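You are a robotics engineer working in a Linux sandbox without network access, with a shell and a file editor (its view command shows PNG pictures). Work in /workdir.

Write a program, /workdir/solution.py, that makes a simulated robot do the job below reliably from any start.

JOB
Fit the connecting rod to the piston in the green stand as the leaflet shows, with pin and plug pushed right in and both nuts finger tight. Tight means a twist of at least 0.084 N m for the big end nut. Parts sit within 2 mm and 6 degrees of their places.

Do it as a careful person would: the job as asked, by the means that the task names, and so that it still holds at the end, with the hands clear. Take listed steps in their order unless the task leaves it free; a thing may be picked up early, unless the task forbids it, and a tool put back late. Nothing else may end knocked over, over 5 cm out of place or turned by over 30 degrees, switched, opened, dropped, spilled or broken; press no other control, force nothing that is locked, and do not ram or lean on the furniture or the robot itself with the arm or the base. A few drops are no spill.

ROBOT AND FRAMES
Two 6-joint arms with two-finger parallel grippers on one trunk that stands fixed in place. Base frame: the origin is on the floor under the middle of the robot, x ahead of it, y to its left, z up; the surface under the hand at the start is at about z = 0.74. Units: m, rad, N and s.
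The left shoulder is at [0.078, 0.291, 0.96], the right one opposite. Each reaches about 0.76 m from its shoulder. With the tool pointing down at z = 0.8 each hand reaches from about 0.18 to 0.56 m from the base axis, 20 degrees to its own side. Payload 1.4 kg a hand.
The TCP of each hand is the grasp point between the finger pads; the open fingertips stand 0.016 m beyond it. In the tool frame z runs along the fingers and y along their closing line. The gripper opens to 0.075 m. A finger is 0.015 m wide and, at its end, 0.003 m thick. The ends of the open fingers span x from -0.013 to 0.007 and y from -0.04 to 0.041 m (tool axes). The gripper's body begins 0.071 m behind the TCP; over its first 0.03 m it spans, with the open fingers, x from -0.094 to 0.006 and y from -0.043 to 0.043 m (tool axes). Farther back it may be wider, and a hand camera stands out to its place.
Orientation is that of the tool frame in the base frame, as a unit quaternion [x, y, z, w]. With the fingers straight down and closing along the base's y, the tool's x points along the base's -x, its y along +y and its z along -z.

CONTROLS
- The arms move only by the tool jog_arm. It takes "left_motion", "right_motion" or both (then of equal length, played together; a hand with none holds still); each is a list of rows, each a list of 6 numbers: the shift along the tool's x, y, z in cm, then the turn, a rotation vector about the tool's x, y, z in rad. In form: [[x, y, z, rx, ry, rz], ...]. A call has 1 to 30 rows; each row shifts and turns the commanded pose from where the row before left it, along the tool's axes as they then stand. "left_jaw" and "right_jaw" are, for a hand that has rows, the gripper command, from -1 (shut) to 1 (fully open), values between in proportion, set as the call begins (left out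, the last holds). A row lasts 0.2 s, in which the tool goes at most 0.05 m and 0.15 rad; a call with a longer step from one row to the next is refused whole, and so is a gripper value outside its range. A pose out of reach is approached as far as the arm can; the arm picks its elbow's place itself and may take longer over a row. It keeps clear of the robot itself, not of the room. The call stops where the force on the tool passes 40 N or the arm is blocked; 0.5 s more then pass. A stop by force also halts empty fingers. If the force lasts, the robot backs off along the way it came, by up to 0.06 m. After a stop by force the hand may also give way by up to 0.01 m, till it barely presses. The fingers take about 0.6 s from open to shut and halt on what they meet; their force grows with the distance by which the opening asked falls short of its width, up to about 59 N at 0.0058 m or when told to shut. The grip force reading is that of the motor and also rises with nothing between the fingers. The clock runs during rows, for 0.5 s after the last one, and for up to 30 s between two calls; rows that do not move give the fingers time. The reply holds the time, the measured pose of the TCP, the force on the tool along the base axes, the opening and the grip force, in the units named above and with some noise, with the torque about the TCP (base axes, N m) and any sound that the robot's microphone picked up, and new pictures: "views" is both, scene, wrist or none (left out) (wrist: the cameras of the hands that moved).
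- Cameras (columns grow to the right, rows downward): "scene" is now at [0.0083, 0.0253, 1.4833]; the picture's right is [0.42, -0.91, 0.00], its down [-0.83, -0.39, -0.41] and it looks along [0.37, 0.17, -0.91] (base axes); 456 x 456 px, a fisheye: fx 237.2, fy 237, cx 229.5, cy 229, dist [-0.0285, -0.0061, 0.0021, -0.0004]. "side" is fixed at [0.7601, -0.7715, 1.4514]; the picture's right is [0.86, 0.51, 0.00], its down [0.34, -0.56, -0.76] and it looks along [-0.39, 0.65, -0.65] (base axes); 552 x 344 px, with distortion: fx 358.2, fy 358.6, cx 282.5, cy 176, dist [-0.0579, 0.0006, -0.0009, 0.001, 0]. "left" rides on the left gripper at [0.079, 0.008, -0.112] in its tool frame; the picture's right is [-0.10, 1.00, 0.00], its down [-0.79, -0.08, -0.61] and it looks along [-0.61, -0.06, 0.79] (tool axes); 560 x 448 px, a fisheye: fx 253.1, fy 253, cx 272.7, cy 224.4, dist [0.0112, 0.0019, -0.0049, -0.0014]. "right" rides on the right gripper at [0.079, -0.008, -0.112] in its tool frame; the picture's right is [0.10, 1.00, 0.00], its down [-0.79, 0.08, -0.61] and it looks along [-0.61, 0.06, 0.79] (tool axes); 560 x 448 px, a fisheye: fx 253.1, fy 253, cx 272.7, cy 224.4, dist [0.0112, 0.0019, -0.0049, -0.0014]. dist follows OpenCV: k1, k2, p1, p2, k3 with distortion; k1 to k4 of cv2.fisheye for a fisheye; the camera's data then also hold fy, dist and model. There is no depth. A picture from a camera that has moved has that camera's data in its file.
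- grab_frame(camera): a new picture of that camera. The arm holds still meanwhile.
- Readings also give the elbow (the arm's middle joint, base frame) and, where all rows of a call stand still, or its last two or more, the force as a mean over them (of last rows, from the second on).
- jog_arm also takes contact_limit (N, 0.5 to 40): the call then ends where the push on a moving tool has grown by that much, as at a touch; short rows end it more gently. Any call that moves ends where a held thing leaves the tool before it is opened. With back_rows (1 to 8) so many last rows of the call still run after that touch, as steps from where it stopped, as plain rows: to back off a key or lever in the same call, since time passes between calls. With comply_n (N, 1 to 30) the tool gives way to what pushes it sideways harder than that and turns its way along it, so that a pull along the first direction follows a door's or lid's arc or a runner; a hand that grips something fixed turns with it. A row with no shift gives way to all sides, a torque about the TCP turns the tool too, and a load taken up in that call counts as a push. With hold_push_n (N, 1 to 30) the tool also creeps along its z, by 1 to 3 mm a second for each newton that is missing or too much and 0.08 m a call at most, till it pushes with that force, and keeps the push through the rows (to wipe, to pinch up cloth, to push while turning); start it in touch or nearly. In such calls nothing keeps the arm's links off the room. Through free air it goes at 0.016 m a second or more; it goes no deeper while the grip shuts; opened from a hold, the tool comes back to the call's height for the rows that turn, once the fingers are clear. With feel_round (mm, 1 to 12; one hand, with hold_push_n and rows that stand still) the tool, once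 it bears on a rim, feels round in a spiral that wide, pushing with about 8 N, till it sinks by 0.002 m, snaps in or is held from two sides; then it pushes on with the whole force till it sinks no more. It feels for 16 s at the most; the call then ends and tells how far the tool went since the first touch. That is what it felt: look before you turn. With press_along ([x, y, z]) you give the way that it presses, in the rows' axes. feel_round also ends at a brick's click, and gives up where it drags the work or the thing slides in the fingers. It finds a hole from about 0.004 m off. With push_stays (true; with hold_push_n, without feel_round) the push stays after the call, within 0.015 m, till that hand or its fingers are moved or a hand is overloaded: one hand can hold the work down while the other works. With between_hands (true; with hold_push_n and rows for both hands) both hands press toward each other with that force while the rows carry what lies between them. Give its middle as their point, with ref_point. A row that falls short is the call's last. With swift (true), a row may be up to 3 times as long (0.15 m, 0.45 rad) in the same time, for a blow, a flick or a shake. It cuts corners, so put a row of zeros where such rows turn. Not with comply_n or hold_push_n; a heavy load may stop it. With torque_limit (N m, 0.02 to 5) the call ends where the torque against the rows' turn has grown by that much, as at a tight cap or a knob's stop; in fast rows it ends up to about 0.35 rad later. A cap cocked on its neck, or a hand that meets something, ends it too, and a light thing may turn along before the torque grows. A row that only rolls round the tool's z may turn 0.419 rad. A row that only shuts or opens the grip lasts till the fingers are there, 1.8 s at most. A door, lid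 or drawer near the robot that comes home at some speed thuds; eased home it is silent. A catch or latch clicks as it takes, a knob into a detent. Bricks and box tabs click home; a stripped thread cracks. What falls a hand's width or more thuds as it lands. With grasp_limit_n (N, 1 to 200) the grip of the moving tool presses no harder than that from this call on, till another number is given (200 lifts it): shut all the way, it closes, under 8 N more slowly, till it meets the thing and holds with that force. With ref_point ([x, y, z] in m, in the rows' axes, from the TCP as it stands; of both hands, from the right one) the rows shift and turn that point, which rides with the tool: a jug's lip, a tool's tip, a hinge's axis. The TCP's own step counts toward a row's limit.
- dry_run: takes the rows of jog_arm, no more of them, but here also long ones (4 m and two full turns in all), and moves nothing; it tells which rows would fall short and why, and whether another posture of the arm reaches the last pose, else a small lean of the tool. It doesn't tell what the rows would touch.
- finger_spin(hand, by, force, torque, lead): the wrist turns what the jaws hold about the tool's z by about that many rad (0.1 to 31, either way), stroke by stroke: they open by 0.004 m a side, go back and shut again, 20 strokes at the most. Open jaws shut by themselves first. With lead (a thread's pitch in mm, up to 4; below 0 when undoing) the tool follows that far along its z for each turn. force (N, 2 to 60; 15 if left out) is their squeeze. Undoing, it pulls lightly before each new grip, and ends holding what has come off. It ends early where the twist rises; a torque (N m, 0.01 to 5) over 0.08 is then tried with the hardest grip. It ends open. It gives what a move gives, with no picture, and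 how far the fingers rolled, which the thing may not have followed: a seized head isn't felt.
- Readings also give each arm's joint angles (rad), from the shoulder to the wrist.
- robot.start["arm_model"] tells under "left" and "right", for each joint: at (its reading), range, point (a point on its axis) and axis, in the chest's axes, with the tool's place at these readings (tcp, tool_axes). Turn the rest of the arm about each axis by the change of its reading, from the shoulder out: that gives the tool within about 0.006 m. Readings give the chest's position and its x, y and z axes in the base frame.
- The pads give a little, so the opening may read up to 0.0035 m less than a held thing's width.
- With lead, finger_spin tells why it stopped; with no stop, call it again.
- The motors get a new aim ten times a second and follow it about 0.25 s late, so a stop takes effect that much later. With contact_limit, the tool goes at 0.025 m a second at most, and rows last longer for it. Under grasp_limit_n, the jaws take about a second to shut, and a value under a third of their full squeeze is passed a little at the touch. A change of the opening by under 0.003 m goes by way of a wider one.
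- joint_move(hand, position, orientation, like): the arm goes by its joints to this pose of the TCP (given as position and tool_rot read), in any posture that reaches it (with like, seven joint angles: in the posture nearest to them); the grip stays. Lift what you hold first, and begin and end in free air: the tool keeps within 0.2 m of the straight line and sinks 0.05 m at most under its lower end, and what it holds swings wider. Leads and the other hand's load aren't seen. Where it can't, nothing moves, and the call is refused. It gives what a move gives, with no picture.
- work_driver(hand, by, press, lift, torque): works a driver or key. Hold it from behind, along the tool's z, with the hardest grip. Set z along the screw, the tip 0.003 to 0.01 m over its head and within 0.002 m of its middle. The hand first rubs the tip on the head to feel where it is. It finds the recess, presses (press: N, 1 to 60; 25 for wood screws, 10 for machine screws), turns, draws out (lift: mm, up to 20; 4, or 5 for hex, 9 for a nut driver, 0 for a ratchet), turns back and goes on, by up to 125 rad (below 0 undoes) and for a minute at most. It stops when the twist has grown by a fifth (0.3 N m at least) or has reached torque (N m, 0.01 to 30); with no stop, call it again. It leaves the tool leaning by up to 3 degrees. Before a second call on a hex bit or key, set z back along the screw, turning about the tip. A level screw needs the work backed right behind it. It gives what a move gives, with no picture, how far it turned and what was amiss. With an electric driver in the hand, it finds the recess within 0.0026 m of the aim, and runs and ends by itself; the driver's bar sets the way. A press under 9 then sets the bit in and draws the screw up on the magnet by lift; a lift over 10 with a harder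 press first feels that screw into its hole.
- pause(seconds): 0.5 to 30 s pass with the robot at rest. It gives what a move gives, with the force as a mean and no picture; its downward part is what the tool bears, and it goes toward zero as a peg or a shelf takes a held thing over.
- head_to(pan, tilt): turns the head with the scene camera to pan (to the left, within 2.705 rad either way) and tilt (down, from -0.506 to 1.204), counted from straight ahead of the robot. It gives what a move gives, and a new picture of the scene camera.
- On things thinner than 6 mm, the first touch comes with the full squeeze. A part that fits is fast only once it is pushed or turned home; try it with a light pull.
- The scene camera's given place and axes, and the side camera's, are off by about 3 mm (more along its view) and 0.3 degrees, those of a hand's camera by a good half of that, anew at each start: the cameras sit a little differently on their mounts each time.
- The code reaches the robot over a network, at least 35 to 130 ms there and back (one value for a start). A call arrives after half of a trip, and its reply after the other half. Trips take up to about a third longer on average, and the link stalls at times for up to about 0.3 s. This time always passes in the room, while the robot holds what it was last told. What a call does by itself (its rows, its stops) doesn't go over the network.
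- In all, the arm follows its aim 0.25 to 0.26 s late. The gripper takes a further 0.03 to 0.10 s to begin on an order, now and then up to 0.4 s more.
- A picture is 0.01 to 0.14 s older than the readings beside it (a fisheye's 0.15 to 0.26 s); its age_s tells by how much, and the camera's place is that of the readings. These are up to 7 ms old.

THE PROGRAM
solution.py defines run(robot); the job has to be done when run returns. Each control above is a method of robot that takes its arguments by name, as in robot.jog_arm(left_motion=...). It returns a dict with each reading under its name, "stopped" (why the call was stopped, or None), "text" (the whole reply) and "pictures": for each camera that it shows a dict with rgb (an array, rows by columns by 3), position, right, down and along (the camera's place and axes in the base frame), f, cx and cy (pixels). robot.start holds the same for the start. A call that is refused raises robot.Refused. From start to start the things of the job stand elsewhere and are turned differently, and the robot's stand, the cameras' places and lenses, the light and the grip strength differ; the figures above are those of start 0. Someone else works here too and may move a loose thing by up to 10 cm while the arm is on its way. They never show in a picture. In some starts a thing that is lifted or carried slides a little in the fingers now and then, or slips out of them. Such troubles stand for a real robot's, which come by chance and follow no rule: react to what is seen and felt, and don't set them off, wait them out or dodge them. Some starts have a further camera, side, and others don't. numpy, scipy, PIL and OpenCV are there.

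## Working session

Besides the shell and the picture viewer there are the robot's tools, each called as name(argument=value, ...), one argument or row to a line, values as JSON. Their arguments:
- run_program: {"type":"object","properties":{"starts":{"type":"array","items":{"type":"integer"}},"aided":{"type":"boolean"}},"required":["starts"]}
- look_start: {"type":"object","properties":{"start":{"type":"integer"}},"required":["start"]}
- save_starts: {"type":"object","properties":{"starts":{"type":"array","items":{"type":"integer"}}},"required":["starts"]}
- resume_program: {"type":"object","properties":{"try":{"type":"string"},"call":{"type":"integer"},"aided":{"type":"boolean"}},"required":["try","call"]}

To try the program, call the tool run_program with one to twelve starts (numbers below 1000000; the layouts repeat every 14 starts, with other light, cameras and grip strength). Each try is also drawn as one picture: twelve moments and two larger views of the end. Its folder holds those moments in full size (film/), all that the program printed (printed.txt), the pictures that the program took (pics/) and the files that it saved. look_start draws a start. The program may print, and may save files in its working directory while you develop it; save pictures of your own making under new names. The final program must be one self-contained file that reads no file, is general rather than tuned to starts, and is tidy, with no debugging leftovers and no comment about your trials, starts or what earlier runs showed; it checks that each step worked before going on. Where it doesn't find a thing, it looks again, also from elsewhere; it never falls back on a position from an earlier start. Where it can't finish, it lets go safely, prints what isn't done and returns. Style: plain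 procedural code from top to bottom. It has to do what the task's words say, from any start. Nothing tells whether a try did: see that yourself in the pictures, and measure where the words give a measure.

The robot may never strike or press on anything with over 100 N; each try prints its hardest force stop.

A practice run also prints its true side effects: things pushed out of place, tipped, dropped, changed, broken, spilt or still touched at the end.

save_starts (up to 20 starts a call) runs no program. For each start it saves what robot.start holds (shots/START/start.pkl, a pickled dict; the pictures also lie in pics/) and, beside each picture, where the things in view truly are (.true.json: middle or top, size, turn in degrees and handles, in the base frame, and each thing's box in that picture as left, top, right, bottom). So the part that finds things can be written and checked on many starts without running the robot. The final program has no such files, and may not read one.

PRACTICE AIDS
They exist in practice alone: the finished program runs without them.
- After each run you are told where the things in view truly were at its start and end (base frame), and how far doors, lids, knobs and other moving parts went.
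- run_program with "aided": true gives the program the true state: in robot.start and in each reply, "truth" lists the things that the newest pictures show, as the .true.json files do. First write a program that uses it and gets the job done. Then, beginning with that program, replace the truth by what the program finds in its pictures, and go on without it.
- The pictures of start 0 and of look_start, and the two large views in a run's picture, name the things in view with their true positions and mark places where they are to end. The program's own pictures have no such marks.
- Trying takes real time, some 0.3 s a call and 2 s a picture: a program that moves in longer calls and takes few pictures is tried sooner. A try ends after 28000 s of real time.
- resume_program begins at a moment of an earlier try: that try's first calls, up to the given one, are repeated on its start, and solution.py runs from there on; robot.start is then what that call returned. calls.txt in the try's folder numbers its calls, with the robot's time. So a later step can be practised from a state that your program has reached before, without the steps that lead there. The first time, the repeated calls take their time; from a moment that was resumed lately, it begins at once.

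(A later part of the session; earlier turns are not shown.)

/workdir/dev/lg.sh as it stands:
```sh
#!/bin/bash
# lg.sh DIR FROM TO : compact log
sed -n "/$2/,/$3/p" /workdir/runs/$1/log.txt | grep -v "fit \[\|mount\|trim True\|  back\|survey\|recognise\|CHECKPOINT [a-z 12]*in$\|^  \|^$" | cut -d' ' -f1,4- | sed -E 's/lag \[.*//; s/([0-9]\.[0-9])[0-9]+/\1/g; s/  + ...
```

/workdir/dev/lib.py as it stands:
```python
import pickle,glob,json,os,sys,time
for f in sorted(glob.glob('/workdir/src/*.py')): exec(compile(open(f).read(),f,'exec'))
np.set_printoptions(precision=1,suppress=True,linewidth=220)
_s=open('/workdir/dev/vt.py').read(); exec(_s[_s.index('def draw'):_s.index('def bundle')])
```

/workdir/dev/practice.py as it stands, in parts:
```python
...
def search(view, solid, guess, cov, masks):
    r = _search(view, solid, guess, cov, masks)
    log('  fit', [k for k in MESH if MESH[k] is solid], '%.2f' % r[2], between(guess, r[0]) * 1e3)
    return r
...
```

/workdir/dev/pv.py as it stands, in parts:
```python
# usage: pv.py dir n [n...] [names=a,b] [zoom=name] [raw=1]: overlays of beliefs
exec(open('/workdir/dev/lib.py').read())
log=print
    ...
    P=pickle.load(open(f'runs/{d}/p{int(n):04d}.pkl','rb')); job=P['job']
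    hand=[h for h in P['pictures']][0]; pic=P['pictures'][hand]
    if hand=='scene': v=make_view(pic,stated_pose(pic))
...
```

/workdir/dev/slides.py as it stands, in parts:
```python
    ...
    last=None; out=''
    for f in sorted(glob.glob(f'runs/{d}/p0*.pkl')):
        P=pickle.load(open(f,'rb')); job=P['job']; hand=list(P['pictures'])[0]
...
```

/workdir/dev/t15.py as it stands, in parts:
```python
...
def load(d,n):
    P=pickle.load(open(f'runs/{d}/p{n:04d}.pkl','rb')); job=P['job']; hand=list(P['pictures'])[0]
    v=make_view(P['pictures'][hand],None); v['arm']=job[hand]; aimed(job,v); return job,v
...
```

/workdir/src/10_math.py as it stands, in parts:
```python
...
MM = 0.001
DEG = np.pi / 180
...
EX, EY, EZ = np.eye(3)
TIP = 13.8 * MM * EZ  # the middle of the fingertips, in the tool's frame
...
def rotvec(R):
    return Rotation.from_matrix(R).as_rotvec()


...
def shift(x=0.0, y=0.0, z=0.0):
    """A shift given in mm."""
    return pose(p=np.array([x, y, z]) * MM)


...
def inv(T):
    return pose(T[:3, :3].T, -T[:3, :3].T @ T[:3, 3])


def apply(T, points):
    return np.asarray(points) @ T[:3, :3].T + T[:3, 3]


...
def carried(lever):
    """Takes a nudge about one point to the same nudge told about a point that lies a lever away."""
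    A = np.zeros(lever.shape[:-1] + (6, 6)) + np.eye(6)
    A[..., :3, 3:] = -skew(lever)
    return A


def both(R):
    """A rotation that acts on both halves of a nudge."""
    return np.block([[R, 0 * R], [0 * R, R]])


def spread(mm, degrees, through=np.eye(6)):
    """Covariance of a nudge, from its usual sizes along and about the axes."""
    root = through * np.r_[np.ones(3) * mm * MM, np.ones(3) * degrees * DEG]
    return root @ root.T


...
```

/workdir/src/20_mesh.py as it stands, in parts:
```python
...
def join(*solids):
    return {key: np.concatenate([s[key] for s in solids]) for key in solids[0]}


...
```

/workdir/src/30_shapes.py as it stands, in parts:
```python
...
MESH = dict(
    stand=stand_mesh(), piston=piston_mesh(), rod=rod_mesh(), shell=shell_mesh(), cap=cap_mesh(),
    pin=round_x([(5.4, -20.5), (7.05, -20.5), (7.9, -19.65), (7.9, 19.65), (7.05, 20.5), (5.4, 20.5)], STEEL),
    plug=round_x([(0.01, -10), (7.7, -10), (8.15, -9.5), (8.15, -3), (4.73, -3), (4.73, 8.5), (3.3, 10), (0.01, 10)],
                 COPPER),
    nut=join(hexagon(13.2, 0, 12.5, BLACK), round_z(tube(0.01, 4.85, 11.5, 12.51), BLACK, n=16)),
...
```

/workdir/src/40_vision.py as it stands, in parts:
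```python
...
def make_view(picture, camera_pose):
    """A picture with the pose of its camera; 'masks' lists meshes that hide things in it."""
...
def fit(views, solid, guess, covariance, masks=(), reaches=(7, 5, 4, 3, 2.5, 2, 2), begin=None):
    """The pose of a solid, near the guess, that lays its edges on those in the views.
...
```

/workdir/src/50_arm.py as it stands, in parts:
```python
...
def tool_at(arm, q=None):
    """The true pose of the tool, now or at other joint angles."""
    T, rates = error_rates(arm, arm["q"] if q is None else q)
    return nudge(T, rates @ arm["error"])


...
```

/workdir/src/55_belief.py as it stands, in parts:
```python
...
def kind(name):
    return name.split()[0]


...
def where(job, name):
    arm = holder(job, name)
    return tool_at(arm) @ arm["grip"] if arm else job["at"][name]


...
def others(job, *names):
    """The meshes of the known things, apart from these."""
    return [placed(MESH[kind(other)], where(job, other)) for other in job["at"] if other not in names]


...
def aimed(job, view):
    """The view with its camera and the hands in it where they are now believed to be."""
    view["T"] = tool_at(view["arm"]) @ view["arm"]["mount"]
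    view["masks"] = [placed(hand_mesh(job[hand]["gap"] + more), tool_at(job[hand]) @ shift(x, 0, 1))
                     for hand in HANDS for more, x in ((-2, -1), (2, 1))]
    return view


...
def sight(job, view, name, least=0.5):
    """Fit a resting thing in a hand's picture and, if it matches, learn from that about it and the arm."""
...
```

```bash
cd /workdir; for s in 18 17 12 21 2 8 10; do echo "== $s"; dev/lg.sh 033_start$s "CHECKPOINT cal" plugdone | grep -v "plan \|CHECKP\|copper\|poked\|near" | sed -E 's/in_work ([a-z]+) True .*\[\(/W \1 /; s/\)\]$//' | tr '\n' ' ' | cut -c1-1500; echo; done
```

```text
== 18
[64 shut 18.4 [ 1.9 0.1 -0.5] ;[65 grasp rod left 18.4 [-1.9 0. 0.5] [74 enter 0 0 [ 0.1 -0.7 22.6]  0.5 0 [-0.1 -0.7 0.6] ; 1.5 0 [-1.5 -0. -2.8] ;[77 enter 0 0 [-0.1 0.1 10.8]  1 0 [-1. -1. 6.5] ; 1 0 [ 0. -0.2 6.8] ; 2.5 0 [ 0.1 -0.3 6.7] ; 4 1 [-2.3 -1.5 -1. ] ;[86 W rod [0.5, 0.2, 0.8], 135.0, 0 [97 shut 14.8 [-0.1 -0.3 -0.3] ;[98 grasp pin left 14.8 [0.1 0. 0.3] [112 enter 0 0 [-45.8 -0.3 0. ] [145 shut 14.3 [-0.5 0.1 0.1] ;[146 grasp plug left 14.3 [ 0.5 0. -0.1] [158 enter 0 0 [-17.3 -0. -0.8]  0.5 0 [2.4 1.3 1.1] ;[163 enter 0 0 [-8. 0.3 0.5]  0.5 0 [1.9 1.1 0.8] ; 1 0 [-0.5 0.1 1.3] ; 1 0 [-0.4 0. 1.3] ; 3 0 [-0.4 0.1 1.1] ; 3 0.7 [-0.3 -0. 1.4] ;[173 W plug [0.5, 0.2, 0.7], -45.0, 89 [185 W plug [0.5, 0.2, 0.7], -43.0, 90 

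== 17
[61 shut 55.4 [ 0.6 -1. -0.2] ;[62 grasp rod right 55.4 [-0.6 0. 0.2] [76 shut 18.4 [ 2. -1. -1.2] ;[77 grasp rod right 18.4 [-2. 0. 1.2] [86 enter 0 0 [ 0.4 0.7 25. ]  0.5 0 [1.4 2.5 3.2] ; 1.5 0 [-1.3 -1.4 -5.1] ;[90 enter 0 0 [-1.3 0.3 11.7]  1 0 [-1. 0.3 1.1] ; 2.5 0 [-1.2 0.6 0.4] ; 4 1 [ 0.8 -0.5 -0.3] ; 1 0 [0.4 0.3 7.1] ; 2.5 0 [0.9 0.1 6.6] ; 4 1 [ 0.5 -0. 6.7] ; 6 1.5 [-0.7 1.3 -2.9] ;[102 W rod [0.5, -0.3, 0.8], 45.0, 0 [114 shut 14.8 [ 0.2 -0.1 -0.5] ;[115 grasp pin right 14.8 [-0.2 0. 0.5] [129 enter 0 0 [-46.5 0. -0.4] [159 shut 14.3 [-0.6 -0.2 0. ] ;[160 grasp plug right 14.3 [ 0.6 0. -0.] [171 enter 0 0 [-17. -0.3 0.1]  0.5 0 [2.3 0.6 3.4] ;[176 enter 0 0 [-9.6 0.2 0.7]  0.5 0 [ 0.2 -1.5 1.1] ; 1 0 [-0.6 -1. 0.1] ; 1 0 [-0.5 -0.6 0.3] ; 3 0 [-0.4 -0.8 0.4] ; 3 0.7 [-0. -0.7 0.6] ;[186 W plug [0.5, -0.3, 0.7], -135.0, 88 [197 W plug [0.5, -0.3, 0.7], -137.0, 90 

== 12
[63 shut 18.3 [0.9 0.1 0.2] ;[64 grasp rod left 18.3 [-0.9 0. -0.2] [79 shut 18.3 [ 0.6 -0.3 -0.9] ;[80 grasp rod right 18.3 [-0.6 0. 0.9] [92 enter 0 0 [-0.1 -0.6 23.7]  0.5 0 [-0. -0.4 2.7] ; 1.5 0 [ 0.1 -0.6 2.3] ;[100 enter 2 0 [ 1. -0.7 21.9]  0.5 0 [-1.6 -0.8 -0.5] ;[102 enter 0 0 [ 1.2 -0.5 12.5]  1 0 [ 1.3 -0.3 1.9] ; 2.5 0 [1.2 0.1 1.9] ; 4 1 [ 0.2 -0.9 -0.7] ; 1 0 [ 0.4 -1.6 7.1] ; 2.5 0 [ 0.4 -1.1 6.3] ; 4 1 [ 0.2 -1. 5.9] ; 6 1.5 [-1.8 1.6 -2.2] ;[114 W rod [0.5, 0.0, 0.8], 90.0, 0 [126 shut 14.9 [-0.3 0.4 0.1] ;[127 grasp pin right 14.9 [ 0.3 0. -0.1] [141 enter 0 0 [-45.7 0.3 0.7] [174 shut 14.3 [-0.1 0.1 0.3] ;[175 grasp plug right 14.3 [ 0.1 0. -0.3] [184 enter 0 0 [-16. 0. 0.]  0.5 0 [0.5 0. 2.3] ;[189 enter 0 0 [-9.3 -0.2 0.2]  0.5 0 [-0.6 0.2 1.2] ; 0.5 0 [-0.5 0.1 1.5] ; 1.5 0 [-0.4 -0.2 1.5] ; 1.5 0.7 [ 1.3 -0.8 0.9] ; 1 0 [-0.8 0.9 -0. ] ; 1 0 [-0.9 0.4 0.2] ; 3 0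 [-0.7 0.3 0.7] ; 3 0.7 [-0.7 -0. 0.6] ;[202 W plug [0.5, 0.0, 0.7], -93.0, 88 [212 W plug [0.5, 0.0, 0.7], -92.0, 90 

== 21
[62 shut 18.0 [-0.7 0.5 -0.6] ;[63 grasp rod left 18.0 [0.7 0. 0.6] [78 shut 18.4 [ 2.7 -0.3 -1.2] ;[79 grasp rod left 18.4 [-2.7 0. 1.2] [88 enter 0 0 [-0.3 0.2 24.9]  0.5 0 [-0.1 -0. 3.9] ; 1.5 0 [-3.8 1.1 -9.4] ;[92 enter 0 0 [-0.3 0. 10.5]  1 0 [ 0.5 -0.4 7.1] ; 2.5 0 [ 0.7 -0.3 7.1] ; 4 1 [-0.1 0.1 -0.1] ;[100 W rod [0.6, 0.1, 0.8], 89.0, 0 [113 shut 15.0 [-0.3 1. 0.5] ;[114 grasp pin left 15.0 [ 0.3 0. -0.5] [129 enter 0 0 [-45.2 -0. 0.8] [169 shut 14.3 [0.2 2.6 0.3] ;[170 grasp plug left 14.3 [-0.2 0. -0.3] [184 enter 0 0 [-17.1 -0.1 -0.2]  0.5 0 [ 1.4 -2.3 4.2] ;[196 enter 0 0 [-10.2 -0.2 0.1]  0.5 0 [ 0.3 -0.3 0.9] ; 1 0 [-1.2 -0.7 0.6] ; 1 0 [-1.1 -0.3 0.5] ; 3 0 [-0.8 -0.2 0.6] ; 3 0.7 [-0.5 -0.1 0.8] ;[206 W plug [0.6, 0.1, 0.7], -90.0, 90 [218 W plug [0.6, 0.1, 0.7], -90.0, 88 

== 2
[65 shut 18.2 [-0.5 -0.5 -0.7] ;[66 grasp rod left 18.2 [0.5 0. 0.7] [80 shut 18.3 [ 1.2 -0.3 0.1] ;[81 grasp rod left 18.3 [-1.2 0. -0.1] [93 enter 0 0 [ 0.2 -0.6 24.5]  0.5 0 [ 1.1 -0.9 0. ] ;[96 enter 0 0 [ 0.4 -0.6 14. ]  1 0 [ 0.3 -0.5 1.3] ; 1 0 [ 0.4 -0.5 1.3] ; 2.5 0 [ 0.3 -0.8 0.3] ; 1 0 [ 0.2 -0.8 8.1] ; 2.5 0 [-0.5 0.7 -3.2] ;[106 W rod [0.5, 0.1, 0.8], 90.0, 0 [119 shut 14.7 [ 0. -0.6 0.2] ;[120 grasp pin right 14.7 [-0. 0. -0.2] [131 enter 0 0 [-45.3 0.6 0.3] [164 shut 14.3 [ 0.7 -0.3 0.2] ;[165 grasp plug right 14.3 [-0.7 0. -0.2] [180 trim False 9 [0.2 0.5 1.6] [180 enter 0 0 [-21.3 0.3 1.6]  0.5 0 [ 1.7 -0.9 0.6] ;[195 enter 0 0 [-8.6 -0.5 1. ]  0.5 0 [-0.5 0.5 0.7] ; 1.5 0 [ 1.5 -0.6 1.3] ; 1 0 [-1.6 0.6 0. ] ; 1 0 [-1.3 0.1 -0. ] ; 3 0 [-0.6 -0.7 0.7] ; 3 0.7 [-0.3 -1.1 0.8] ;[206 W plug [0.5, 0.1, 0.7], -90.0, 90 [218 W plug [0.5, 0.1,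 0.7], -90.0, 90 

== 8
[62 shut 18.1 [-0.7 0.4 -0.5] ;[63 grasp rod left 18.1 [0.7 0. 0.5] [64 NOTE jog_arm stopped in row 10 (left hand): the held thing left the tool; the commanded pose is now the measured one [65 SLIPPED rod [83 shut 17.9 [-0.9 0.6 0.3] ;[84 grasp rod left 17.9 [ 0.9 0. -0.3] [103 shut 18.3 [ 1.6 -0.2 -1.7] ;[104 grasp rod right 18.3 [-1.6 0. 1.7] [115 enter 0 0 [ 0.1 0.2 24.5]  0.5 0 [0.3 0.5 3.3] ; 1.5 0 [-1.7 -1. -4.5] ;[118 enter 0 0 [-0.1 -0.1 12.3]  1 0 [-0.3 -0.1 0.1] ; 1 0 [-0.1 0.7 4.7] ; 1 0 [-0.1 0.8 -0.3] ;[126 W rod [0.5, 0.0, 0.8], 91.0, 0 [141 shut 14.8 [-0.8 -0.1 -0.4] ;[142 grasp pin left 14.8 [0.8 0. 0.4] [160 enter 0 0 [-45.5 -0.4 0.6] [197 shut 14.3 [-0.8 -0.2 0.2] ;[198 grasp plug left 14.3 [ 0.8 0. -0.2] [207 enter 0 0 [-17.5 -0.6 -0.8]  0.5 0 [ 1.1 -0.1 1.5] ;[212 enter 0 0 [-9. -0.6 0.7]  0.5 0 [1.2 0. 1.6] ; 1 0 [-0.6 -0.1 0.9] ; 1 0 [-0.6 -0.2 0.7] ; 3 0 [-0.5 0.2 0.9] ; 3 0.7 [-0.2 0.1 0.9] ;[222 W plug [0.5, -0.0, 0.7], -89.0, 89 [233 W plug [0.5, -0.0, 0.7], -89.0, 88 

== 10
[64 shut 18.3 [ 3.5 -1.1 -2.3] ;[65 grasp rod right 18.3 [-3.5 0. 2.3] [74 enter 0 0 [ 0.4 -0.4 25.1]  0.5 0 [ 0.4 -0.1 4. ] ; 1.5 0 [ 0.7 -0.1 4.3] ;[81 enter 2 0 [ 2.7 -0.4 26.3]  0.5 0 [1.8 0.3 5.6] ; 1.5 0 [2.2 0.4 5.8] ;[87 enter -2 0 [-2.2 -1.1 21.7]  0.5 0 [-0.3 -1.1 0.5] ; 1.5 0 [-1.3 -1.8 -2.6] ;[91 enter 0 0 [-0.6 -0.3 12.5]  1 0 [-0.6 -0. 2.1] ; 2.5 0 [-0.1 -0.2 0.9] ; 4 1 [ 0.6 -0.9 -4.4] ; 1 0 [ 0.5 -0.8 1.8] ; 1 0 [ 0.3 -0.7 1.2] ; 2.5 0 [ 0.4 -0.5 -1.1] ;[102 W rod [0.6, -0.0, 0.8], 91.0, 0 [112 shut 18.3 [-0.8 -0.4 0.2] ;[116 shut 14.8 [ 0.4 0.1 -0.7] ;[117 grasp pin right 14.8 [-0.4 0. 0.7] [135 enter 0 0 [-45.1 -0.3 0.5] [167 shut 14.3 [-1. -0.6 0.3] ;[168 grasp plug right 14.3 [ 1. 0. -0.3] [183 enter 0 0 [-17.7 0.9 0.6]  0.5 0 [ 3.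 -1.1 1.9] ;[188 enter 0 0 [-8.2 0.2 0.6]  0.5 0 [0.5 0.7 2.1] ; 1 0 [-0.9 1.9 1. ] ; 1 0 [-1.1 1.6 0.5] ; 3 0 [-0.6 1.7 0.8] ; 3 0.7 [-0.4 1.3 0.8] ;[198 W plug [0.5, -0.0, 0.7], -91.0, 90 [209 W plug [0.6, -0.0, 0.7], -91.0, 88 
```

```bash
cd /workdir; dev/lg.sh 033_start9 "CHECKPOINT cal" plugdone | grep -v "copper\|poked" | cut -c1-330
```

```text
[51 CHECKPOINT cal
[54 plan rod left 2.5 [-0.2 1. 0.2 0.3] []
[63 shut 18.4 [ 0.7 -0. -0.3] ;[64 grasp rod left 18.4 [-0.7 0. 0.3]
[75 plan rod right 0.5 None 0.4
[81 shut 18.4 [ 1.1 -0.1 -1.3] ;[82 grasp rod right 18.4 [-1.1 0. 1.3]
[83 CHECKPOINT rod
[88 near [-0.5 -0.9 32.4] [-0.1 0.2 -0.1] 
[91 enter 0 0 [ 0.2 0. 26.4]
 0.5 0 [0.4 0.4 5.4] ; 1.5 0 [0.4 0.8 5.5] ;[99 enter 2 0 [ 2.5 0.4 26.5]
 0.5 0 [2.4 2.2 5.8] ; 1.5 0 [3.3 2.8 5.8] ;[108 enter -2 0 [-3.4 -1.5 15.4]
[117 trim False 9 [2.3 1.9 7.2]
[118 enter 0 0 [ 4.6 2.2 25.5]
 1 0 [ 5. 1.6 14.8] ; 2.5 0 [ 5.6 1.2 15.2] ; 4 1 [ 6.2 -1.4 15.5] ; 6 1.5 [ 6.8 -3.4 15.2] ;[133 enter 2 0 [ 3.4 -1.5 14.3]
 1 0 [ 1.5 -1. 3.6] ; 2.5 0 [ 1.4 -0.4 3.9] ; 4 1 [ 1.8 -0.3 3.8] ; 6 1.5 [ 1.8 -0.3 4.1] ;[144 enter -2 0 [-1.3 1.8 14.7]
 1 0 [0.5 1.4 4.2] ; 2.5 0 [0.1 2.3 4.4] ; 4 1 [-0.3 2.1 4.3] ; 6 1.5 [-0.8 2.3 4.1] ;[155 NOTE jog_arm stopped in row 2 (right hand): the arm was blocked; the commanded pose is now the measured one stopped
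[156 trim False 6 [-1.8 -0.5 -3.3]
[157 enter 0 2 [-1.7 1.9 15.1]
 1 0 [-1.9 0.8 4.5] ; 2.5 0 [-1.9 1. 4.5] ; 4 1 [-1.7 1.3 4.7] ; 6 1.5 [-2. 1.3 4.9] ;[172 trim False 9 [0.9 1.1 1.1]
[173 enter 0 -2 [ 1.5 -0.7 19.9]
 1 0 [1.9 1.4 9.1] ; 2.5 0 [2.5 1.1 9.1] ; 4 1 [3.1 1. 8. ] ; 6 1.5 [3.6 1.2 7.5] ;[190 plan rod right 0.5 None 0.4
[199 shut 18.4 [ 2.2 -0.5 -1.2] ;[200 grasp rod right 18.4 [-2.2 0. 1.2]
[201 CHECKPOINT rod
[207 near [-1. -0.5 30.2] [-0.1 0.8 0.3] 
[210 enter 0 0 [ 0.1 0.5 25.6]
 0.5 0 [0.9 0.9 4.5] ; 1.5 0 [-2.6 -2.8 -8.6] ;[216 enter 0 0 [ 0.1 -0.4 13.6]
 1 0 [ 0.2 -0.4 1.1] ; 1 0 [-0.2 -0.3 1. ] ; 2.5 0 [-0.3 0.3 1. ] ; 4 1 [-0.5 0.4 0.9] ; 6 1.5 [-0.4 0.7 1. ] ; 1 0 [ 0.4 -0.7 8.5] ; 2.5 0 [ 0.2 -0.4 8.5] ; 4 1 [ 0.1 -0.3 8.7] ; 6 1.5 [-0.4 0.3 -1.3] ;[230 in_work rod True [-0.7 -0.4 -2.2] [ 0.1 -0.5 0.8] [([0.5, 0.1, 0.8], 91.0, 0)]
[230 CHECKPOINT roddone
[232 plan pin right 2.2 [-0.7 0.7 0. 0.4] []
[245 trim False 9 [ 0. -0.7 0.4]
[247 shut 15.0 [-0.3 -0.4 -1.3] ;[248 grasp pin right 15.0 [0.3 0. 1.3]
[256 plan pin left 0.7 None 0.7
[267 plan pin left 1.4 None 1.4
[278 shut 14.8 [0.4 0.2 0.2] ;[279 grasp pin left 14.8 [-0.4 0. -0.2]
[285 near [-54.7 -1.5 -2.6] [0.5 0.9 0.5] 
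[297 trim False 9 [-2.8 -0.8 -5.3]
[297 enter 0 0 [-51. -1.3 -5.3]
 0.5 0 [-4.2 -0.9 -1.2] ; 0.5 0 [ 1.7 -0.4 0.9] ; 1 0 [-7.3 0. 0.1] ; 1 0 [-0.1 -1. -0.2] ; 0.5 0 [ 1.8 -2.2 3.8] ;[314 CHECKPOINT pindone
[317 plan plug left 0.7 None 0.7
[334 trim False 9 [-0.5 -0. 0.6]
[343 shut 14.3 [-0.3 -0.8 -1.8] ;[344 grasp plug left 14.3 [0.3 0. 1.8]
[345 CHECKPOINT plug
[350 near [-23.2 -2.3 -1. ] [-0.5 0.3 -0.8] 
[354 enter 0 0 [-16.4 -0.9 -0.1]
 0.5 0 [ 3. -1.5 3.7] ;[375 enter 0 0 [-8.3 -0.8 0.2]
 0.5 0 [ 0.3 -1.8 1.7] ; 1 0 [-1.2 -1.3 0.2] ; 1 0 [-1.2 -1.3 -0. ] ; 3 0 [-1.2 -1.2 0.2] ; 3 0.7 [-0.9 -0.9 0.4] ;[385 in_work plug True [-1.2 0.1 -0. ] [ 0. -0. -0.3] [([0.5, 0.1, 0.7], -90.0, 90)]
[395 in_work plug True [ 0.5 -0.1 0.2] [-0.1 0.2 0. ] [([0.5, 0.1, 0.7], -89.0, 88)]
[395 CHECKPOINT plugdone
```

```bash
cd /workdir; cat > dev/grips.py <<'E'
exec(open('/workdir/dev/lib.py').read())
log=lambda *a:None
want=sys.argv[1]
for d in sys.argv[2:]:
    G0=None; out=''
    for f in sorted(glob.glob(f'runs/{d}/p0*.pkl')):
        P=pickle.load(open(f,'rb')); job=P['job']; hand=list(P['pictures'])[0]
        if hand=='scene': continue
        arm=job[hand]
        if arm['holds']!=want:
            if G0 is not None:
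                D=inv(G0)@arm['grip']; out+=' => %s %s'%(D[:3,3]*1e3,rotvec(D[:3,:3])/DEG)
            G0=None; continue
        if G0 is None: G0=arm['grip']; out+='\n  '+f[-7:-4]; k=0; continue
        D=inv(G0)@arm['grip']; k+=1
        t=[t['tilt'] for t in P['truth'] if 'conn' in t['name']]
        if k<3: out+=' | %s %s t%s'%(D[:3,3]*1e3,rotvec(D[:3,:3])/DEG,t)
    print(d,out.replace('  ',' '))
E
python3 dev/grips.py rod 033_start{18,17,12,21,2,8,9,10} | paste - - 2>/dev/null | cut -c1-200; python3 dev/pv.py 033_start9 86 88 033_start10 71 102 names=rod,stand,piston sight=stand zoom=all size=700x560 >/dev/null
```

```text
033_start18 	 066 | [ 1.1 -0.2 0.1] [ 0.2 -0.7 -0.2] t[1] | [-0.3 -0.4 -0.8] [-0.1 -0.8 1.8] t[1] => [-0.4 -0.4 -0.8] [-0.3 -0.5 2.2]
033_start17 	 078 | [ 0.2 0.2 -0.2] [-0.2 -0.5 0.8] t[4] | [-0.7 0.2 1.9] [-0.1 1.8 -1.6] t[2] => [-0.8 0.2 2. ] [ 0.  2.1 -2.2]
033_start12 	 081 | [0.1 0.1 0.7] [-0.  0.1 0.1] t[1] | [ 0.2 0. -0.2] [ 0.1 -1.4 -0.9] t[1] => [ 0.2 0.3 -0.2] [ 0.3 -1.3 -2. ]
033_start21 	 080 | [ 0.1 0.2 -1.6] [ 0.4 -0.1 -0.1] t[1] | [-2.4 0.2 -2.5] [0.1 0.7 1.7] t[1] => [-2.6 0.3 -2.5] [0.1 1.1 2.2]
033_start2 	 082 | [1.5 0.4 0.5] [ 0.6 -0.1 -0.1] t[1] | [ 2.5 0.2 -0.3] [ 0.3 -2.2 -0. ] t[2] => [ 2.8 0.4 -0.4] [ 0.3 -2.3 -0.3]
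033_start8 	 105 | [0.9 0.7 0.5] [ 0.3 -1.1 0.1] t[2] | [-0.3 0.6 0.7] [ 0.2 -0.9 -1. ] t[1] => [-0.1 0.6 0.7] [ 0.3 -0.5 -1.1]
033_start9 	 083 | [ 0.2 -0.2 0.2] [-0.4 0.1 0.3] t[1] | [-2.8 -0.3 -0.9] [-0.2 1.3 -1.4] t[1] => [-8. -0.3 1.1] [ 1. -9.6 -0.8]
 201 | [0.2 0.1 0.2] [-0.2 -0.6 1. ] t[0] | [-2.6 -0. -0.9] [-0.1 0.4 -0.9] t[0] => [-2.8 0. -0.9] [ 0.1 0.8 -0.9]	033_start10 
 066 | [ 0.4 -0.8 -0.5] [-0.9 -1.7 -0.5] t[0] | [-2. -0.7 -1.7] [-0.6 -0.7 -2.2] t[1] => [-3.1 -0.7 -1.7] [-0.5 0.3 -2.9]	Traceback (most recent call last):
  File "/workdir/dev/pv.py", line 8, in <module>
    P=pickle.load(open(f'runs/{d}/p{int(n):04d}.pkl','rb')); job=P['job']
                  ~~~~^^^^^^^^^^^^^^^^^^^^^^^^^^^^^^^^^^^^
FileNotFoundError: [Errno 2] No such file or directory: 'runs/033_start10/p0071.pkl'
```

View /workdir/v/a.png

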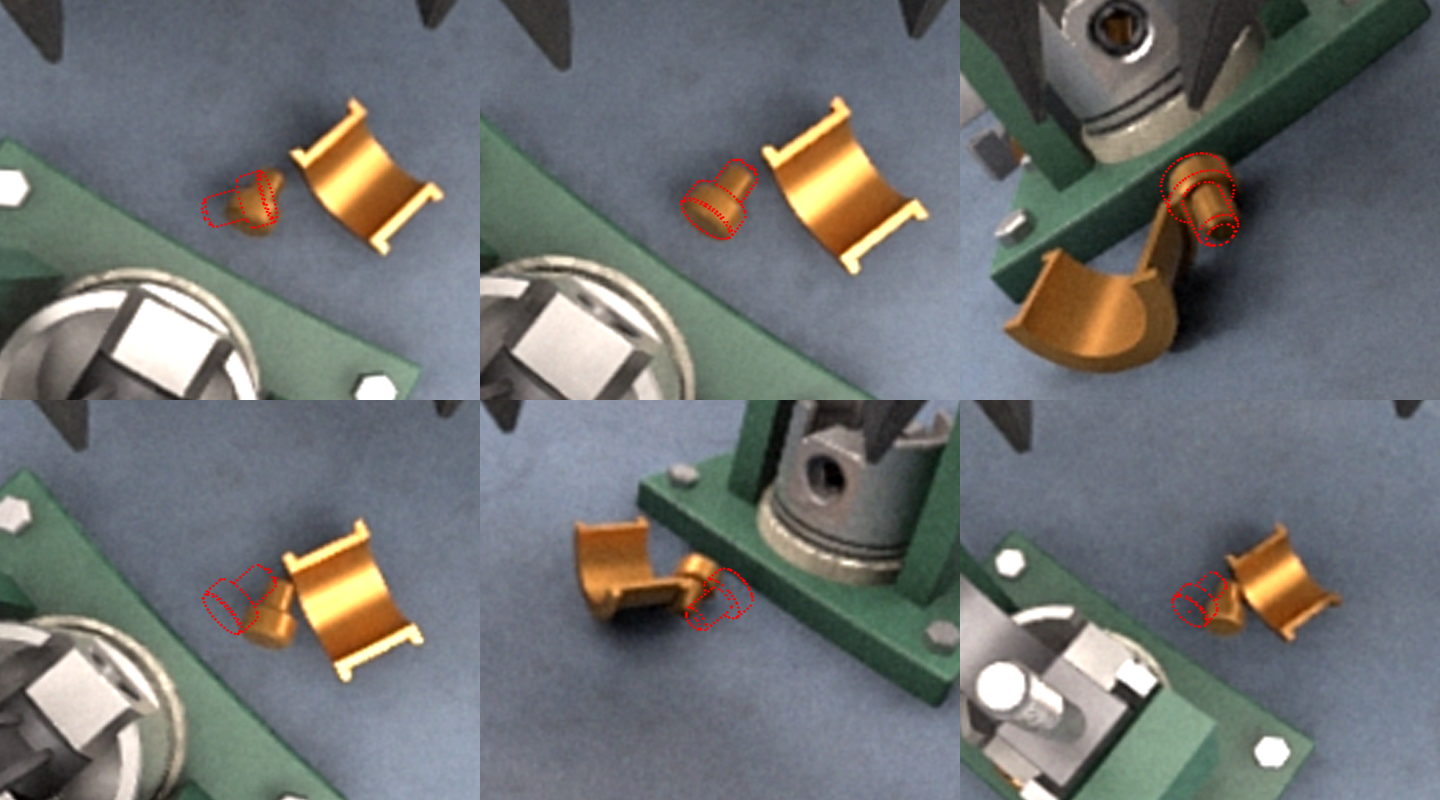

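```bash
cd /workdir; cat > dev/held.py <<'E'
exec(open('/workdir/dev/lib.py').read())
log=lambda *a:None
rng=np.random.default_rng(0); R={}
def covs(job,arm):
    g=where(job,arm['holds']); tool=tool_at(arm); C=carried(g[:3,3]-apply(tool,TIP-3*MM*EZ))@both(tool[:3,:3])
    return spread(0.15,0.15,C), spread([2.5,0.2,2.5],[0.4,6,0.4],C)
def test(job,v,arm):
    name=arm['holds']; g=where(job,name); t,l=covs(job,arm)
    a=fit([v],MESH[kind(name)],g,t,others(job,name),(2,2)); b=search(v,MESH[kind(name)],g,l,others(job,name))
    return a,b
for d in sys.argv[1:]:
    k=0;last=None
    for f in sorted(glob.glob(f'runs/{d}/p0*.pkl')):
        P=pickle.load(open(f,'rb')); job=P['job']; hand=list(P['pictures'])[0]
        if hand=='scene': continue
        arm=job[hand]; name=arm['holds']
        k=k+1 if name==last else 0; last=name
        if not name or k>2: continue
        v=make_view(P['pictures'][hand],None); v['arm']=arm
        if k:
            for o in ['stand']: sight(job,v,o)
            arm['grip']=G
        aimed(job,v)
        if not k:
            g=where(job,name); C=carried(g[:3,3]-apply(tool_at(arm),TIP-3*MM*EZ))@both(tool_at(arm)[:3,:3])
            T,_,s0=search(v,MESH[kind(name)],g,spread([1.2,0.6,0.8],[0.6,2,0.6],C),others(job,name)); G=inv(tool_at(arm))@T; D=inv(g)@T
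            R.setdefault(kind(name),[]).append('%s %.2f %s%s'%(d[-4:].strip('art'),s0,D[:3,3]*1e3,rotvec(D[:3,:3])/DEG)); continue
        a,b=test(job,v,arm); g=where(job,name); D=inv(g)@b[0]
        s=' | %.2f %.2f %.1f %.1f %.1f'%(a[2],b[2],D[0,3]*1e3,D[2,3]*1e3,rotvec(D[:3,:3])[1]/DEG)
        arm['grip']=inv(tool_at(arm))@shift(z=-2.5)@g
        a,b=test(job,v,arm); D=inv(g)@b[0]
        s+=' (%.2f %.2f %.1f)'%(a[2],b[2],D[2,3]*1e3)
        R[kind(name)][-1]+=s
for n in R: print(n); print('\n'.join(x.replace('  ',' ').replace('0.','.') for x in R[n]))
E
python3 dev/held.py 033_start{18,17,21,2,9,10} 030_start12 028_start6
```

```text
rod
18 .81 [ 1.4 -.4 .1][ .1 -.8 -.6] | .59 .63 -7.6 -1.2 4.1 (.44 .62 -1.2) | .56 .62 -7.8 -1.2 4.3 (.41 .63 -1.2)
17 .81 [ .2 .2 -.2][-.2 -.5 .5] | .42 .63 -9.4 1.9 7.9 (.45 .63 1.8) | .48 .63 -9.4 1.9 8.1 (.45 .62 1.9)
21 .82 [ .  .2 -1.6][ .3 -.1 -.1] | .51 .63 -6.9 -1.1 3.9 (.41 .62 -1.1) | .50 .62 -7.3 -1.1 4.5 (.41 .62 -1.1)
2 .78 [1.4 .4 .5][ .5 -.2 -. ] | .62 .68 1.4 -.7 -2.1 (.46 .68 -.8) | .54 .60 1.4 -.9 -2.1 (.38 .61 -1.1)
9 .82 [ .1 -.2 .1][-.4 .1 .2] | .58 .67 -6.9 -1.1 4.0 (.46 .67 -1.1) | .59 .67 -6.9 -1.1 4.2 (.49 .67 -1.1)
9 .81 [.2 .1 .2][-.1 -.5 .4] | .56 .66 -7.0 -1.1 3.9 (.44 .66 -1.1) | .58 .69 -7.4 -1.1 4.4 (.44 .68 -1.1)
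10 .81 [ .5 -.8 -.5][-.8 -1.6 -.3] | .47 .59 -7.4 -1.1 4.6 (.36 .59 -1.2) | .50 .61 -7.4 -1.1 4.5 (.37 .61 -1.1)
12 .73 [-.2 -.3 .5][-.3 .9 -.1] | .59 .63 -.0 -.9 -1.1 (.47 .64 -.9) | .54 .61 -5.7 -1.1 3.1 (.44 .60 -1.1)
12 .50 [-1.5 -1.1 .8][-.8 1.6 -.3] | .51 .63 .3 2.7 .9 (.41 .63 2.7) | .54 .56 -2.3 .8 2.8 (.44 .58 -.9)
6 .78 [.5 .3 1.2][ .1 -.6 .2] | .59 .63 1.7 -1.0 -3.0 (.42 .65 -1.2) | .56 .65 -7.4 -1.2 3.9 (.42 .65 -1.2)
pin
18 .54 [-.1 -. -.2][-. -.8 .2] | .55 .70 .2 .4 1.6 (.33 .70 .3) | .46 .57 .5 1.8 -2.7 (.35 .58 1.6)
17 .67 [ .3 -.1 .6][ . -.7 -.6] | .58 .60 -1.2 .1 -.0 (.32 .51 -.6) | .60 .69 .7 .2 1.3 (.41 .70 .1)
21 .50 [ .2 -.5 .3][-. -.2 .2] | .37 .46 .1 -.5 -1.0 (.29 .45 -.6) | .45 .48 .6 -.3 .4 (.23 .48 -.3)
2 .52 [.1 .5 .6][ . -1.2 -.1] | .54 .60 1.1 -.7 -.2 (.36 .64 -.8) | .60 .64 1.1 -.2 .9 (.30 .64 -.3)
9 .63 [-.2 .1 -.1][ . -.6 -.1] | .55 .60 .7 -.2 -.6 (.34 .58 -.4) | .61 .64 .9 -.4 -1.0 (.46 .62 -1.3)
10 .57 [-.  .5 .9][ . -1.2 -.1] | .52 .51 -.1 -.1 .4 (.27 .55 -.8) | .54 .58 .6 -.6 -.1 (.34 .59 -1.5)
12 .64 [ .2 -.1 .8][ . -1.3 -.2] | .54 .67 .6 .3 1.5 (.32 .58 -.3) | .53 .65 -.1 .3 1.2 (.33 .64 .3)
6 .55 [-.  .1 .1][-. -1.1 .4] | .63 .67 .8 -.4 -.2 (.32 .68 -.5) | .62 .66 -.5 -.8 -1.7 (.33 .64 -.8)
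plug
18 .72 [.4 . .5][ . -. -.] | .59 .62 .6 -.2 1.1 (.53 .60 -2.0) | .53 .60 -.9 -1.7 -.2 (.56 .61 -1.8)
17 .80 [ .2 -.1 .5][-. -.1 -. ] | .67 .67 -.5 .0 .3 (.48 .63 -1.6) | .60 .59 -.4 -.0 .6 (.28 .63 -.0)
21 .65 [.6 .3 1.1][-. -.2 . ] | .21 .47 -.3 -1.3 .5 (.14 .55 -1.3) | .33 .59 -.6 -.5 -.4 (.13 .55 -.6)
2 .81 [-.1 -. -.2][-.  .1 . ] | .63 .65 -.2 .1 -.7 (.51 .63 .1) | .49 .54 -.0 -1.3 1.4 (.33 .56 -1.2)
9 .83 [.1 .3 .2][ . -.1 . ] | .67 .57 -.3 -1.2 .3 (.42 .61 -1.2) | .70 .73 -.6 -.1 .4 (.40 .72 -.2)
10 .66 [.2 .2 .5][ . -.2 . ] | .63 .65 -1.1 -1.4 -.9 (.43 .43 -3.8) | .59 .66 .3 -.4 .5 (.35 .64 -.5)
12 .73 [ .3 -.1 .5][-. -.1 -. ] | .57 .58 -.6 -1.2 .2 (.44 .54 -1.3) | .45 .49 -.5 -1.1 -.2 (.26 .48 -1.2)
12 .81 [-.1 -. -.1][-. -.1 -. ] | .49 .52 -1.0 .2 -1.0 (.35 .52 -.0) | .72 .82 .0 .1 -.8 (.35 .81 .0)
6 .77 [. . .2][ . -.1 . ] | .59 .66 -.2 -1.1 .4 (.44 .57 -2.8) | .55 .63 -.5 -.2 .2 (.20 .61 -.4)
shell
12 .87 [-.4 .1 .2][-.2 .2 .1] | .88 .87 -.3 .1 .1 (.11 .88 .1) | .87 .87 -.2 .1 .2 (.13 .87 .0)
6 .85 [-.5 .2 .1][ .1 -.7 -.1] | .86 .87 .1 .1 -.4 (.09 .87 .0) | .84 .85 .3 -.0 -.2 (.14 .84 -.1)
cap
12 .81 [-1.3 -.1 .5][-.1 -.1 -. ] | .76 .78 -.1 .0 -.3 (.31 .77 .0) | .75 .76 -.1 .0 -.2 (.34 .70 -.7)
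6 .81 [-.7 -.2 .4][ .2 -.4 .1] | .83 .84 -.4 .1 -.3 (.32 .84 .1) | .81 .82 -.3 .1 -.2 (.33 .82 .1)
nut
12 .71 [.4 .1 .6][ . -.7 . ] | .67 .66 .5 -.1 -.6 (.27 .67 -.3) | .66 .65 .6 -.1 -.7 (.25 .65 -.2)
12 .67 [.6 .1 .8][ . -.7 . ] | .64 .65 1.0 -.1 -1.5 (.27 .69 -.2) | .65 .68 .8 -.1 -1.5 (.33 .69 -.2)
6 .80 [-.  .1 .1][ .1 -.4 -.1] | .72 .72 -.3 .2 -.9 (.38 .73 .0) | .69 .70 -.3 .2 -1.0 (.37 .70 .1)
6 .76 [-.  .2 .1][-. -.5 -. ] | .77 .75 -.8 .3 -.6 (.37 .74 .3) | .75 .74 -.8 .3 -.7 (.33 .74 .2)
```

```bash
cd /workdir; wc -l src/*; cat src/55_belief.py
```

```text
  103 src/10_math.py
   70 src/20_mesh.py
   86 src/30_shapes.py
  230 src/40_vision.py
  122 src/45_spot.py
  127 src/50_arm.py
  158 src/55_belief.py
  248 src/60_motion.py
  255 src/70_find.py
  237 src/80_pick.py
  357 src/90_fit.py
 1993 total
# ---------------------------------------------------------------- what is known, and how well
# One covariance covers the errors of both arms and a nudge of every thing. The stand sets the frame.

THINGS = ("stand", "piston", "rod", "pin", "plug", "shell", "cap", "nut 1", "nut 2", "block")


class Unfinished(Exception):
    """A step did not work."""


class Slipped(Unfinished):
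    """A thing fell out of the fingers."""


def slot(name):
    """Where an arm or a thing sits in the covariance."""
    n = len(ERROR_MEAN)
    if name in HANDS:
        return slice(n * HANDS.index(name), n * HANDS.index(name) + n)
    return slice(2 * n + 6 * THINGS.index(name), 2 * n + 6 * THINGS.index(name) + 6)


def kind(name):
    return name.split()[0]


def read_pose(reply, hand):
    return pose(Rotation.from_quat(reply[hand + "_tool_rot"]).as_matrix(), reply[hand + "_position"])


def wander(job, arm, kept):
    """Of each joint's wandering error, keep this share and let the rest be unknown again."""
    at = slot(arm["hand"]).start + np.arange(6)
    arm["error"][:6] *= kept
    job["cov"][at] *= kept[:, None]
    job["cov"][:, at] *= kept
    job["cov"][at, at] += (1 - kept ** 2) * ERROR_SPREAD[:6] ** 2


def motor_angles(arm, reply):
    """The motors' angles from their own readings and from the tool's, which are rounded in different ways."""
    by_tool = ideal_joints(arm, read_pose(reply, arm["hand"]))[0]
    direct = arm["sense"] * np.array(reply[arm["hand"] + "_joint angles"])[MOTORS]
    if not arm["zeros"] or np.abs(by_tool - arm["q"]).max() > 0.05:
        arm["zeros"].append(by_tool - direct)
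    rates = statics(arm, by_tool)[1] * np.repeat([4, 0.6], 3)[:, None]
    return by_tool + np.linalg.solve(rates.T @ rates + np.eye(6), direct + np.mean(arm["zeros"], 0) - by_tool)


def take_readings(job, reply):
    for hand in HANDS:
        arm = job[hand]
        arm["read"], arm["gap"] = read_pose(reply, hand), reply[hand + "_finger_gap"] / MM
        motors = motor_angles(arm, reply)
        arm["lag"] = ideal_joints(arm, arm["command"])[0] - motors
        ahead, arm["slack"] = windup(arm, motors, arm["lag"])
        turned = motors - ahead - arm["q"]
        turned[0] *= np.clip((turned[0] / 0.004) ** 2, 0.25, 1)  # the first joint rests in its play and reads unsteadily
        wander(job, arm, np.exp(-np.abs(turned) / 0.15))
        arm["q"] = arm["q"] + turned


def make_job(robot):
    variance = np.r_[ERROR_SPREAD, ERROR_SPREAD, np.zeros(6 * len(THINGS))] ** 2
    trunk = (pose(p=robot.start["chest position"]), ((-200, -450, -185), (178, 450, -95)))
    job = dict(robot=robot, cov=np.diag(variance), at={}, furniture=[trunk], fitted=[], fallen=[], tried=[], bringer={},
               random=np.random.default_rng(0))
    for hand in HANDS:
        job[hand] = make_arm(robot.start, hand)
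        job[hand]["mount"] = inv(read_pose(robot.start, hand)) @ stated_pose(robot.start["pictures"][hand])
    take_readings(job, robot.start)
    return job


def holder(job, name):
    return next((job[hand] for hand in HANDS if job[hand]["holds"] == name), None)


def where(job, name):
    arm = holder(job, name)
    return tool_at(arm) @ arm["grip"] if arm else job["at"][name]


def believe(job, name, T, covariance):
    """Start afresh with a thing that no hand holds."""
    job["at"][name] = T
    job["cov"][slot(name)] = job["cov"][:, slot(name)] = 0
    job["cov"][slot(name), slot(name)] = covariance


def others(job, *names):
    """The meshes of the known things, apart from these."""
    return [placed(MESH[kind(other)], where(job, other)) for other in job["at"] if other not in names]


def look(job, arm):
    """A new picture from a hand's camera."""
    picture = job["robot"].grab_frame(camera=arm["hand"])["pictures"][arm["hand"]]
    view = make_view(picture, tool_at(arm) @ arm["mount"])
    view["arm"] = arm
    return aimed(job, view)


def aimed(job, view):
    """The view with its camera and the hands in it where they are now believed to be."""
    view["T"] = tool_at(view["arm"]) @ view["arm"]["mount"]
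    view["masks"] = [placed(hand_mesh(job[hand]["gap"] + more), tool_at(job[hand]) @ shift(x, 0, 1))
                     for hand in HANDS for more, x in ((-2, -1), (2, 1))]
    return view


def clearest(view, name, T):
    """The view to fit a thing in. On the bench the plug's highlights outdo its outline, so its colour alone is kept."""
    if name != "plug" or T[2, 3] > BENCH + 0.013:
        return view
    warm = np.log((view["image"][..., 0] + 6) / (view["image"][..., 2] + 6))
    copper = 90 * np.clip(warm - np.percentile(warm, 25), 0.12, 0.7) + 100
    return dict(view, image=np.dstack([copper] * 3), only=COPPER, edges=[])


def sight(job, view, name, least=0.5):
    """Fit a resting thing in a hand's picture and, if it matches, learn from that about it and the arm."""
    arm, guess, solid = aimed(job, view)["arm"], job["at"][name], MESH[kind(name)]
    view, (T, rates) = clearest(view, name, guess), error_rates(arm, arm["q"])
    carry = carried(guess[:3, 3] - T[:3, 3])
    H = np.zeros((6, len(job["cov"])))
    H[:, slot(name)], H[:, slot(arm["hand"])] = np.eye(6), -carry @ rates
    depth = np.r_[guess[:3, 3] - view["T"][:3, 3], 0, 0, 0] * (0 if name == "stand" else 0.01)
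    before = H @ job["cov"] @ H.T + spread(0.2, 0.06, carry) + np.outer(depth, depth)
    found, information, score = search(view, solid, guess, before, others(job, name))
    if score < 0.62:
        begin = search(view, solid, guess, before + spread(2.5, 0.3, carry), others(job, name))[0]
        again = fit([view], solid, guess, before, others(job, name), (2.5, 2, 2), begin)
        found, information, score = max((found, information, score), again, key=lambda f: f[2])
    if score >= least:
        after = np.linalg.inv(np.linalg.inv(before) + information)
        gain = job["cov"] @ H.T @ np.linalg.inv(before)
        step = gain @ between(guess, found)
        job["cov"] -= gain @ (before - after) @ gain.T
        for hand in HANDS:
            job[hand]["error"] += step[slot(hand)]
        for other in job["at"]:
            job["at"][other] = nudge(job["at"][other], step[slot(other)])
    return score >= least


def sight_held(job, view, covariance):
    """Fit the held thing in its own hand's picture, to learn how it sits or has slid. The covariance is in its axes."""
    arm = aimed(job, view)["arm"]
    name = arm["holds"]
    guess = where(job, name)
    axes = both(guess[:3, :3])
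    found, _, score = search(view, MESH[kind(name)], guess, axes @ covariance @ axes.T, others(job, name))
    if score >= 0.4:
        arm["grip"] = inv(tool_at(arm)) @ found
    return score >= 0.4
```

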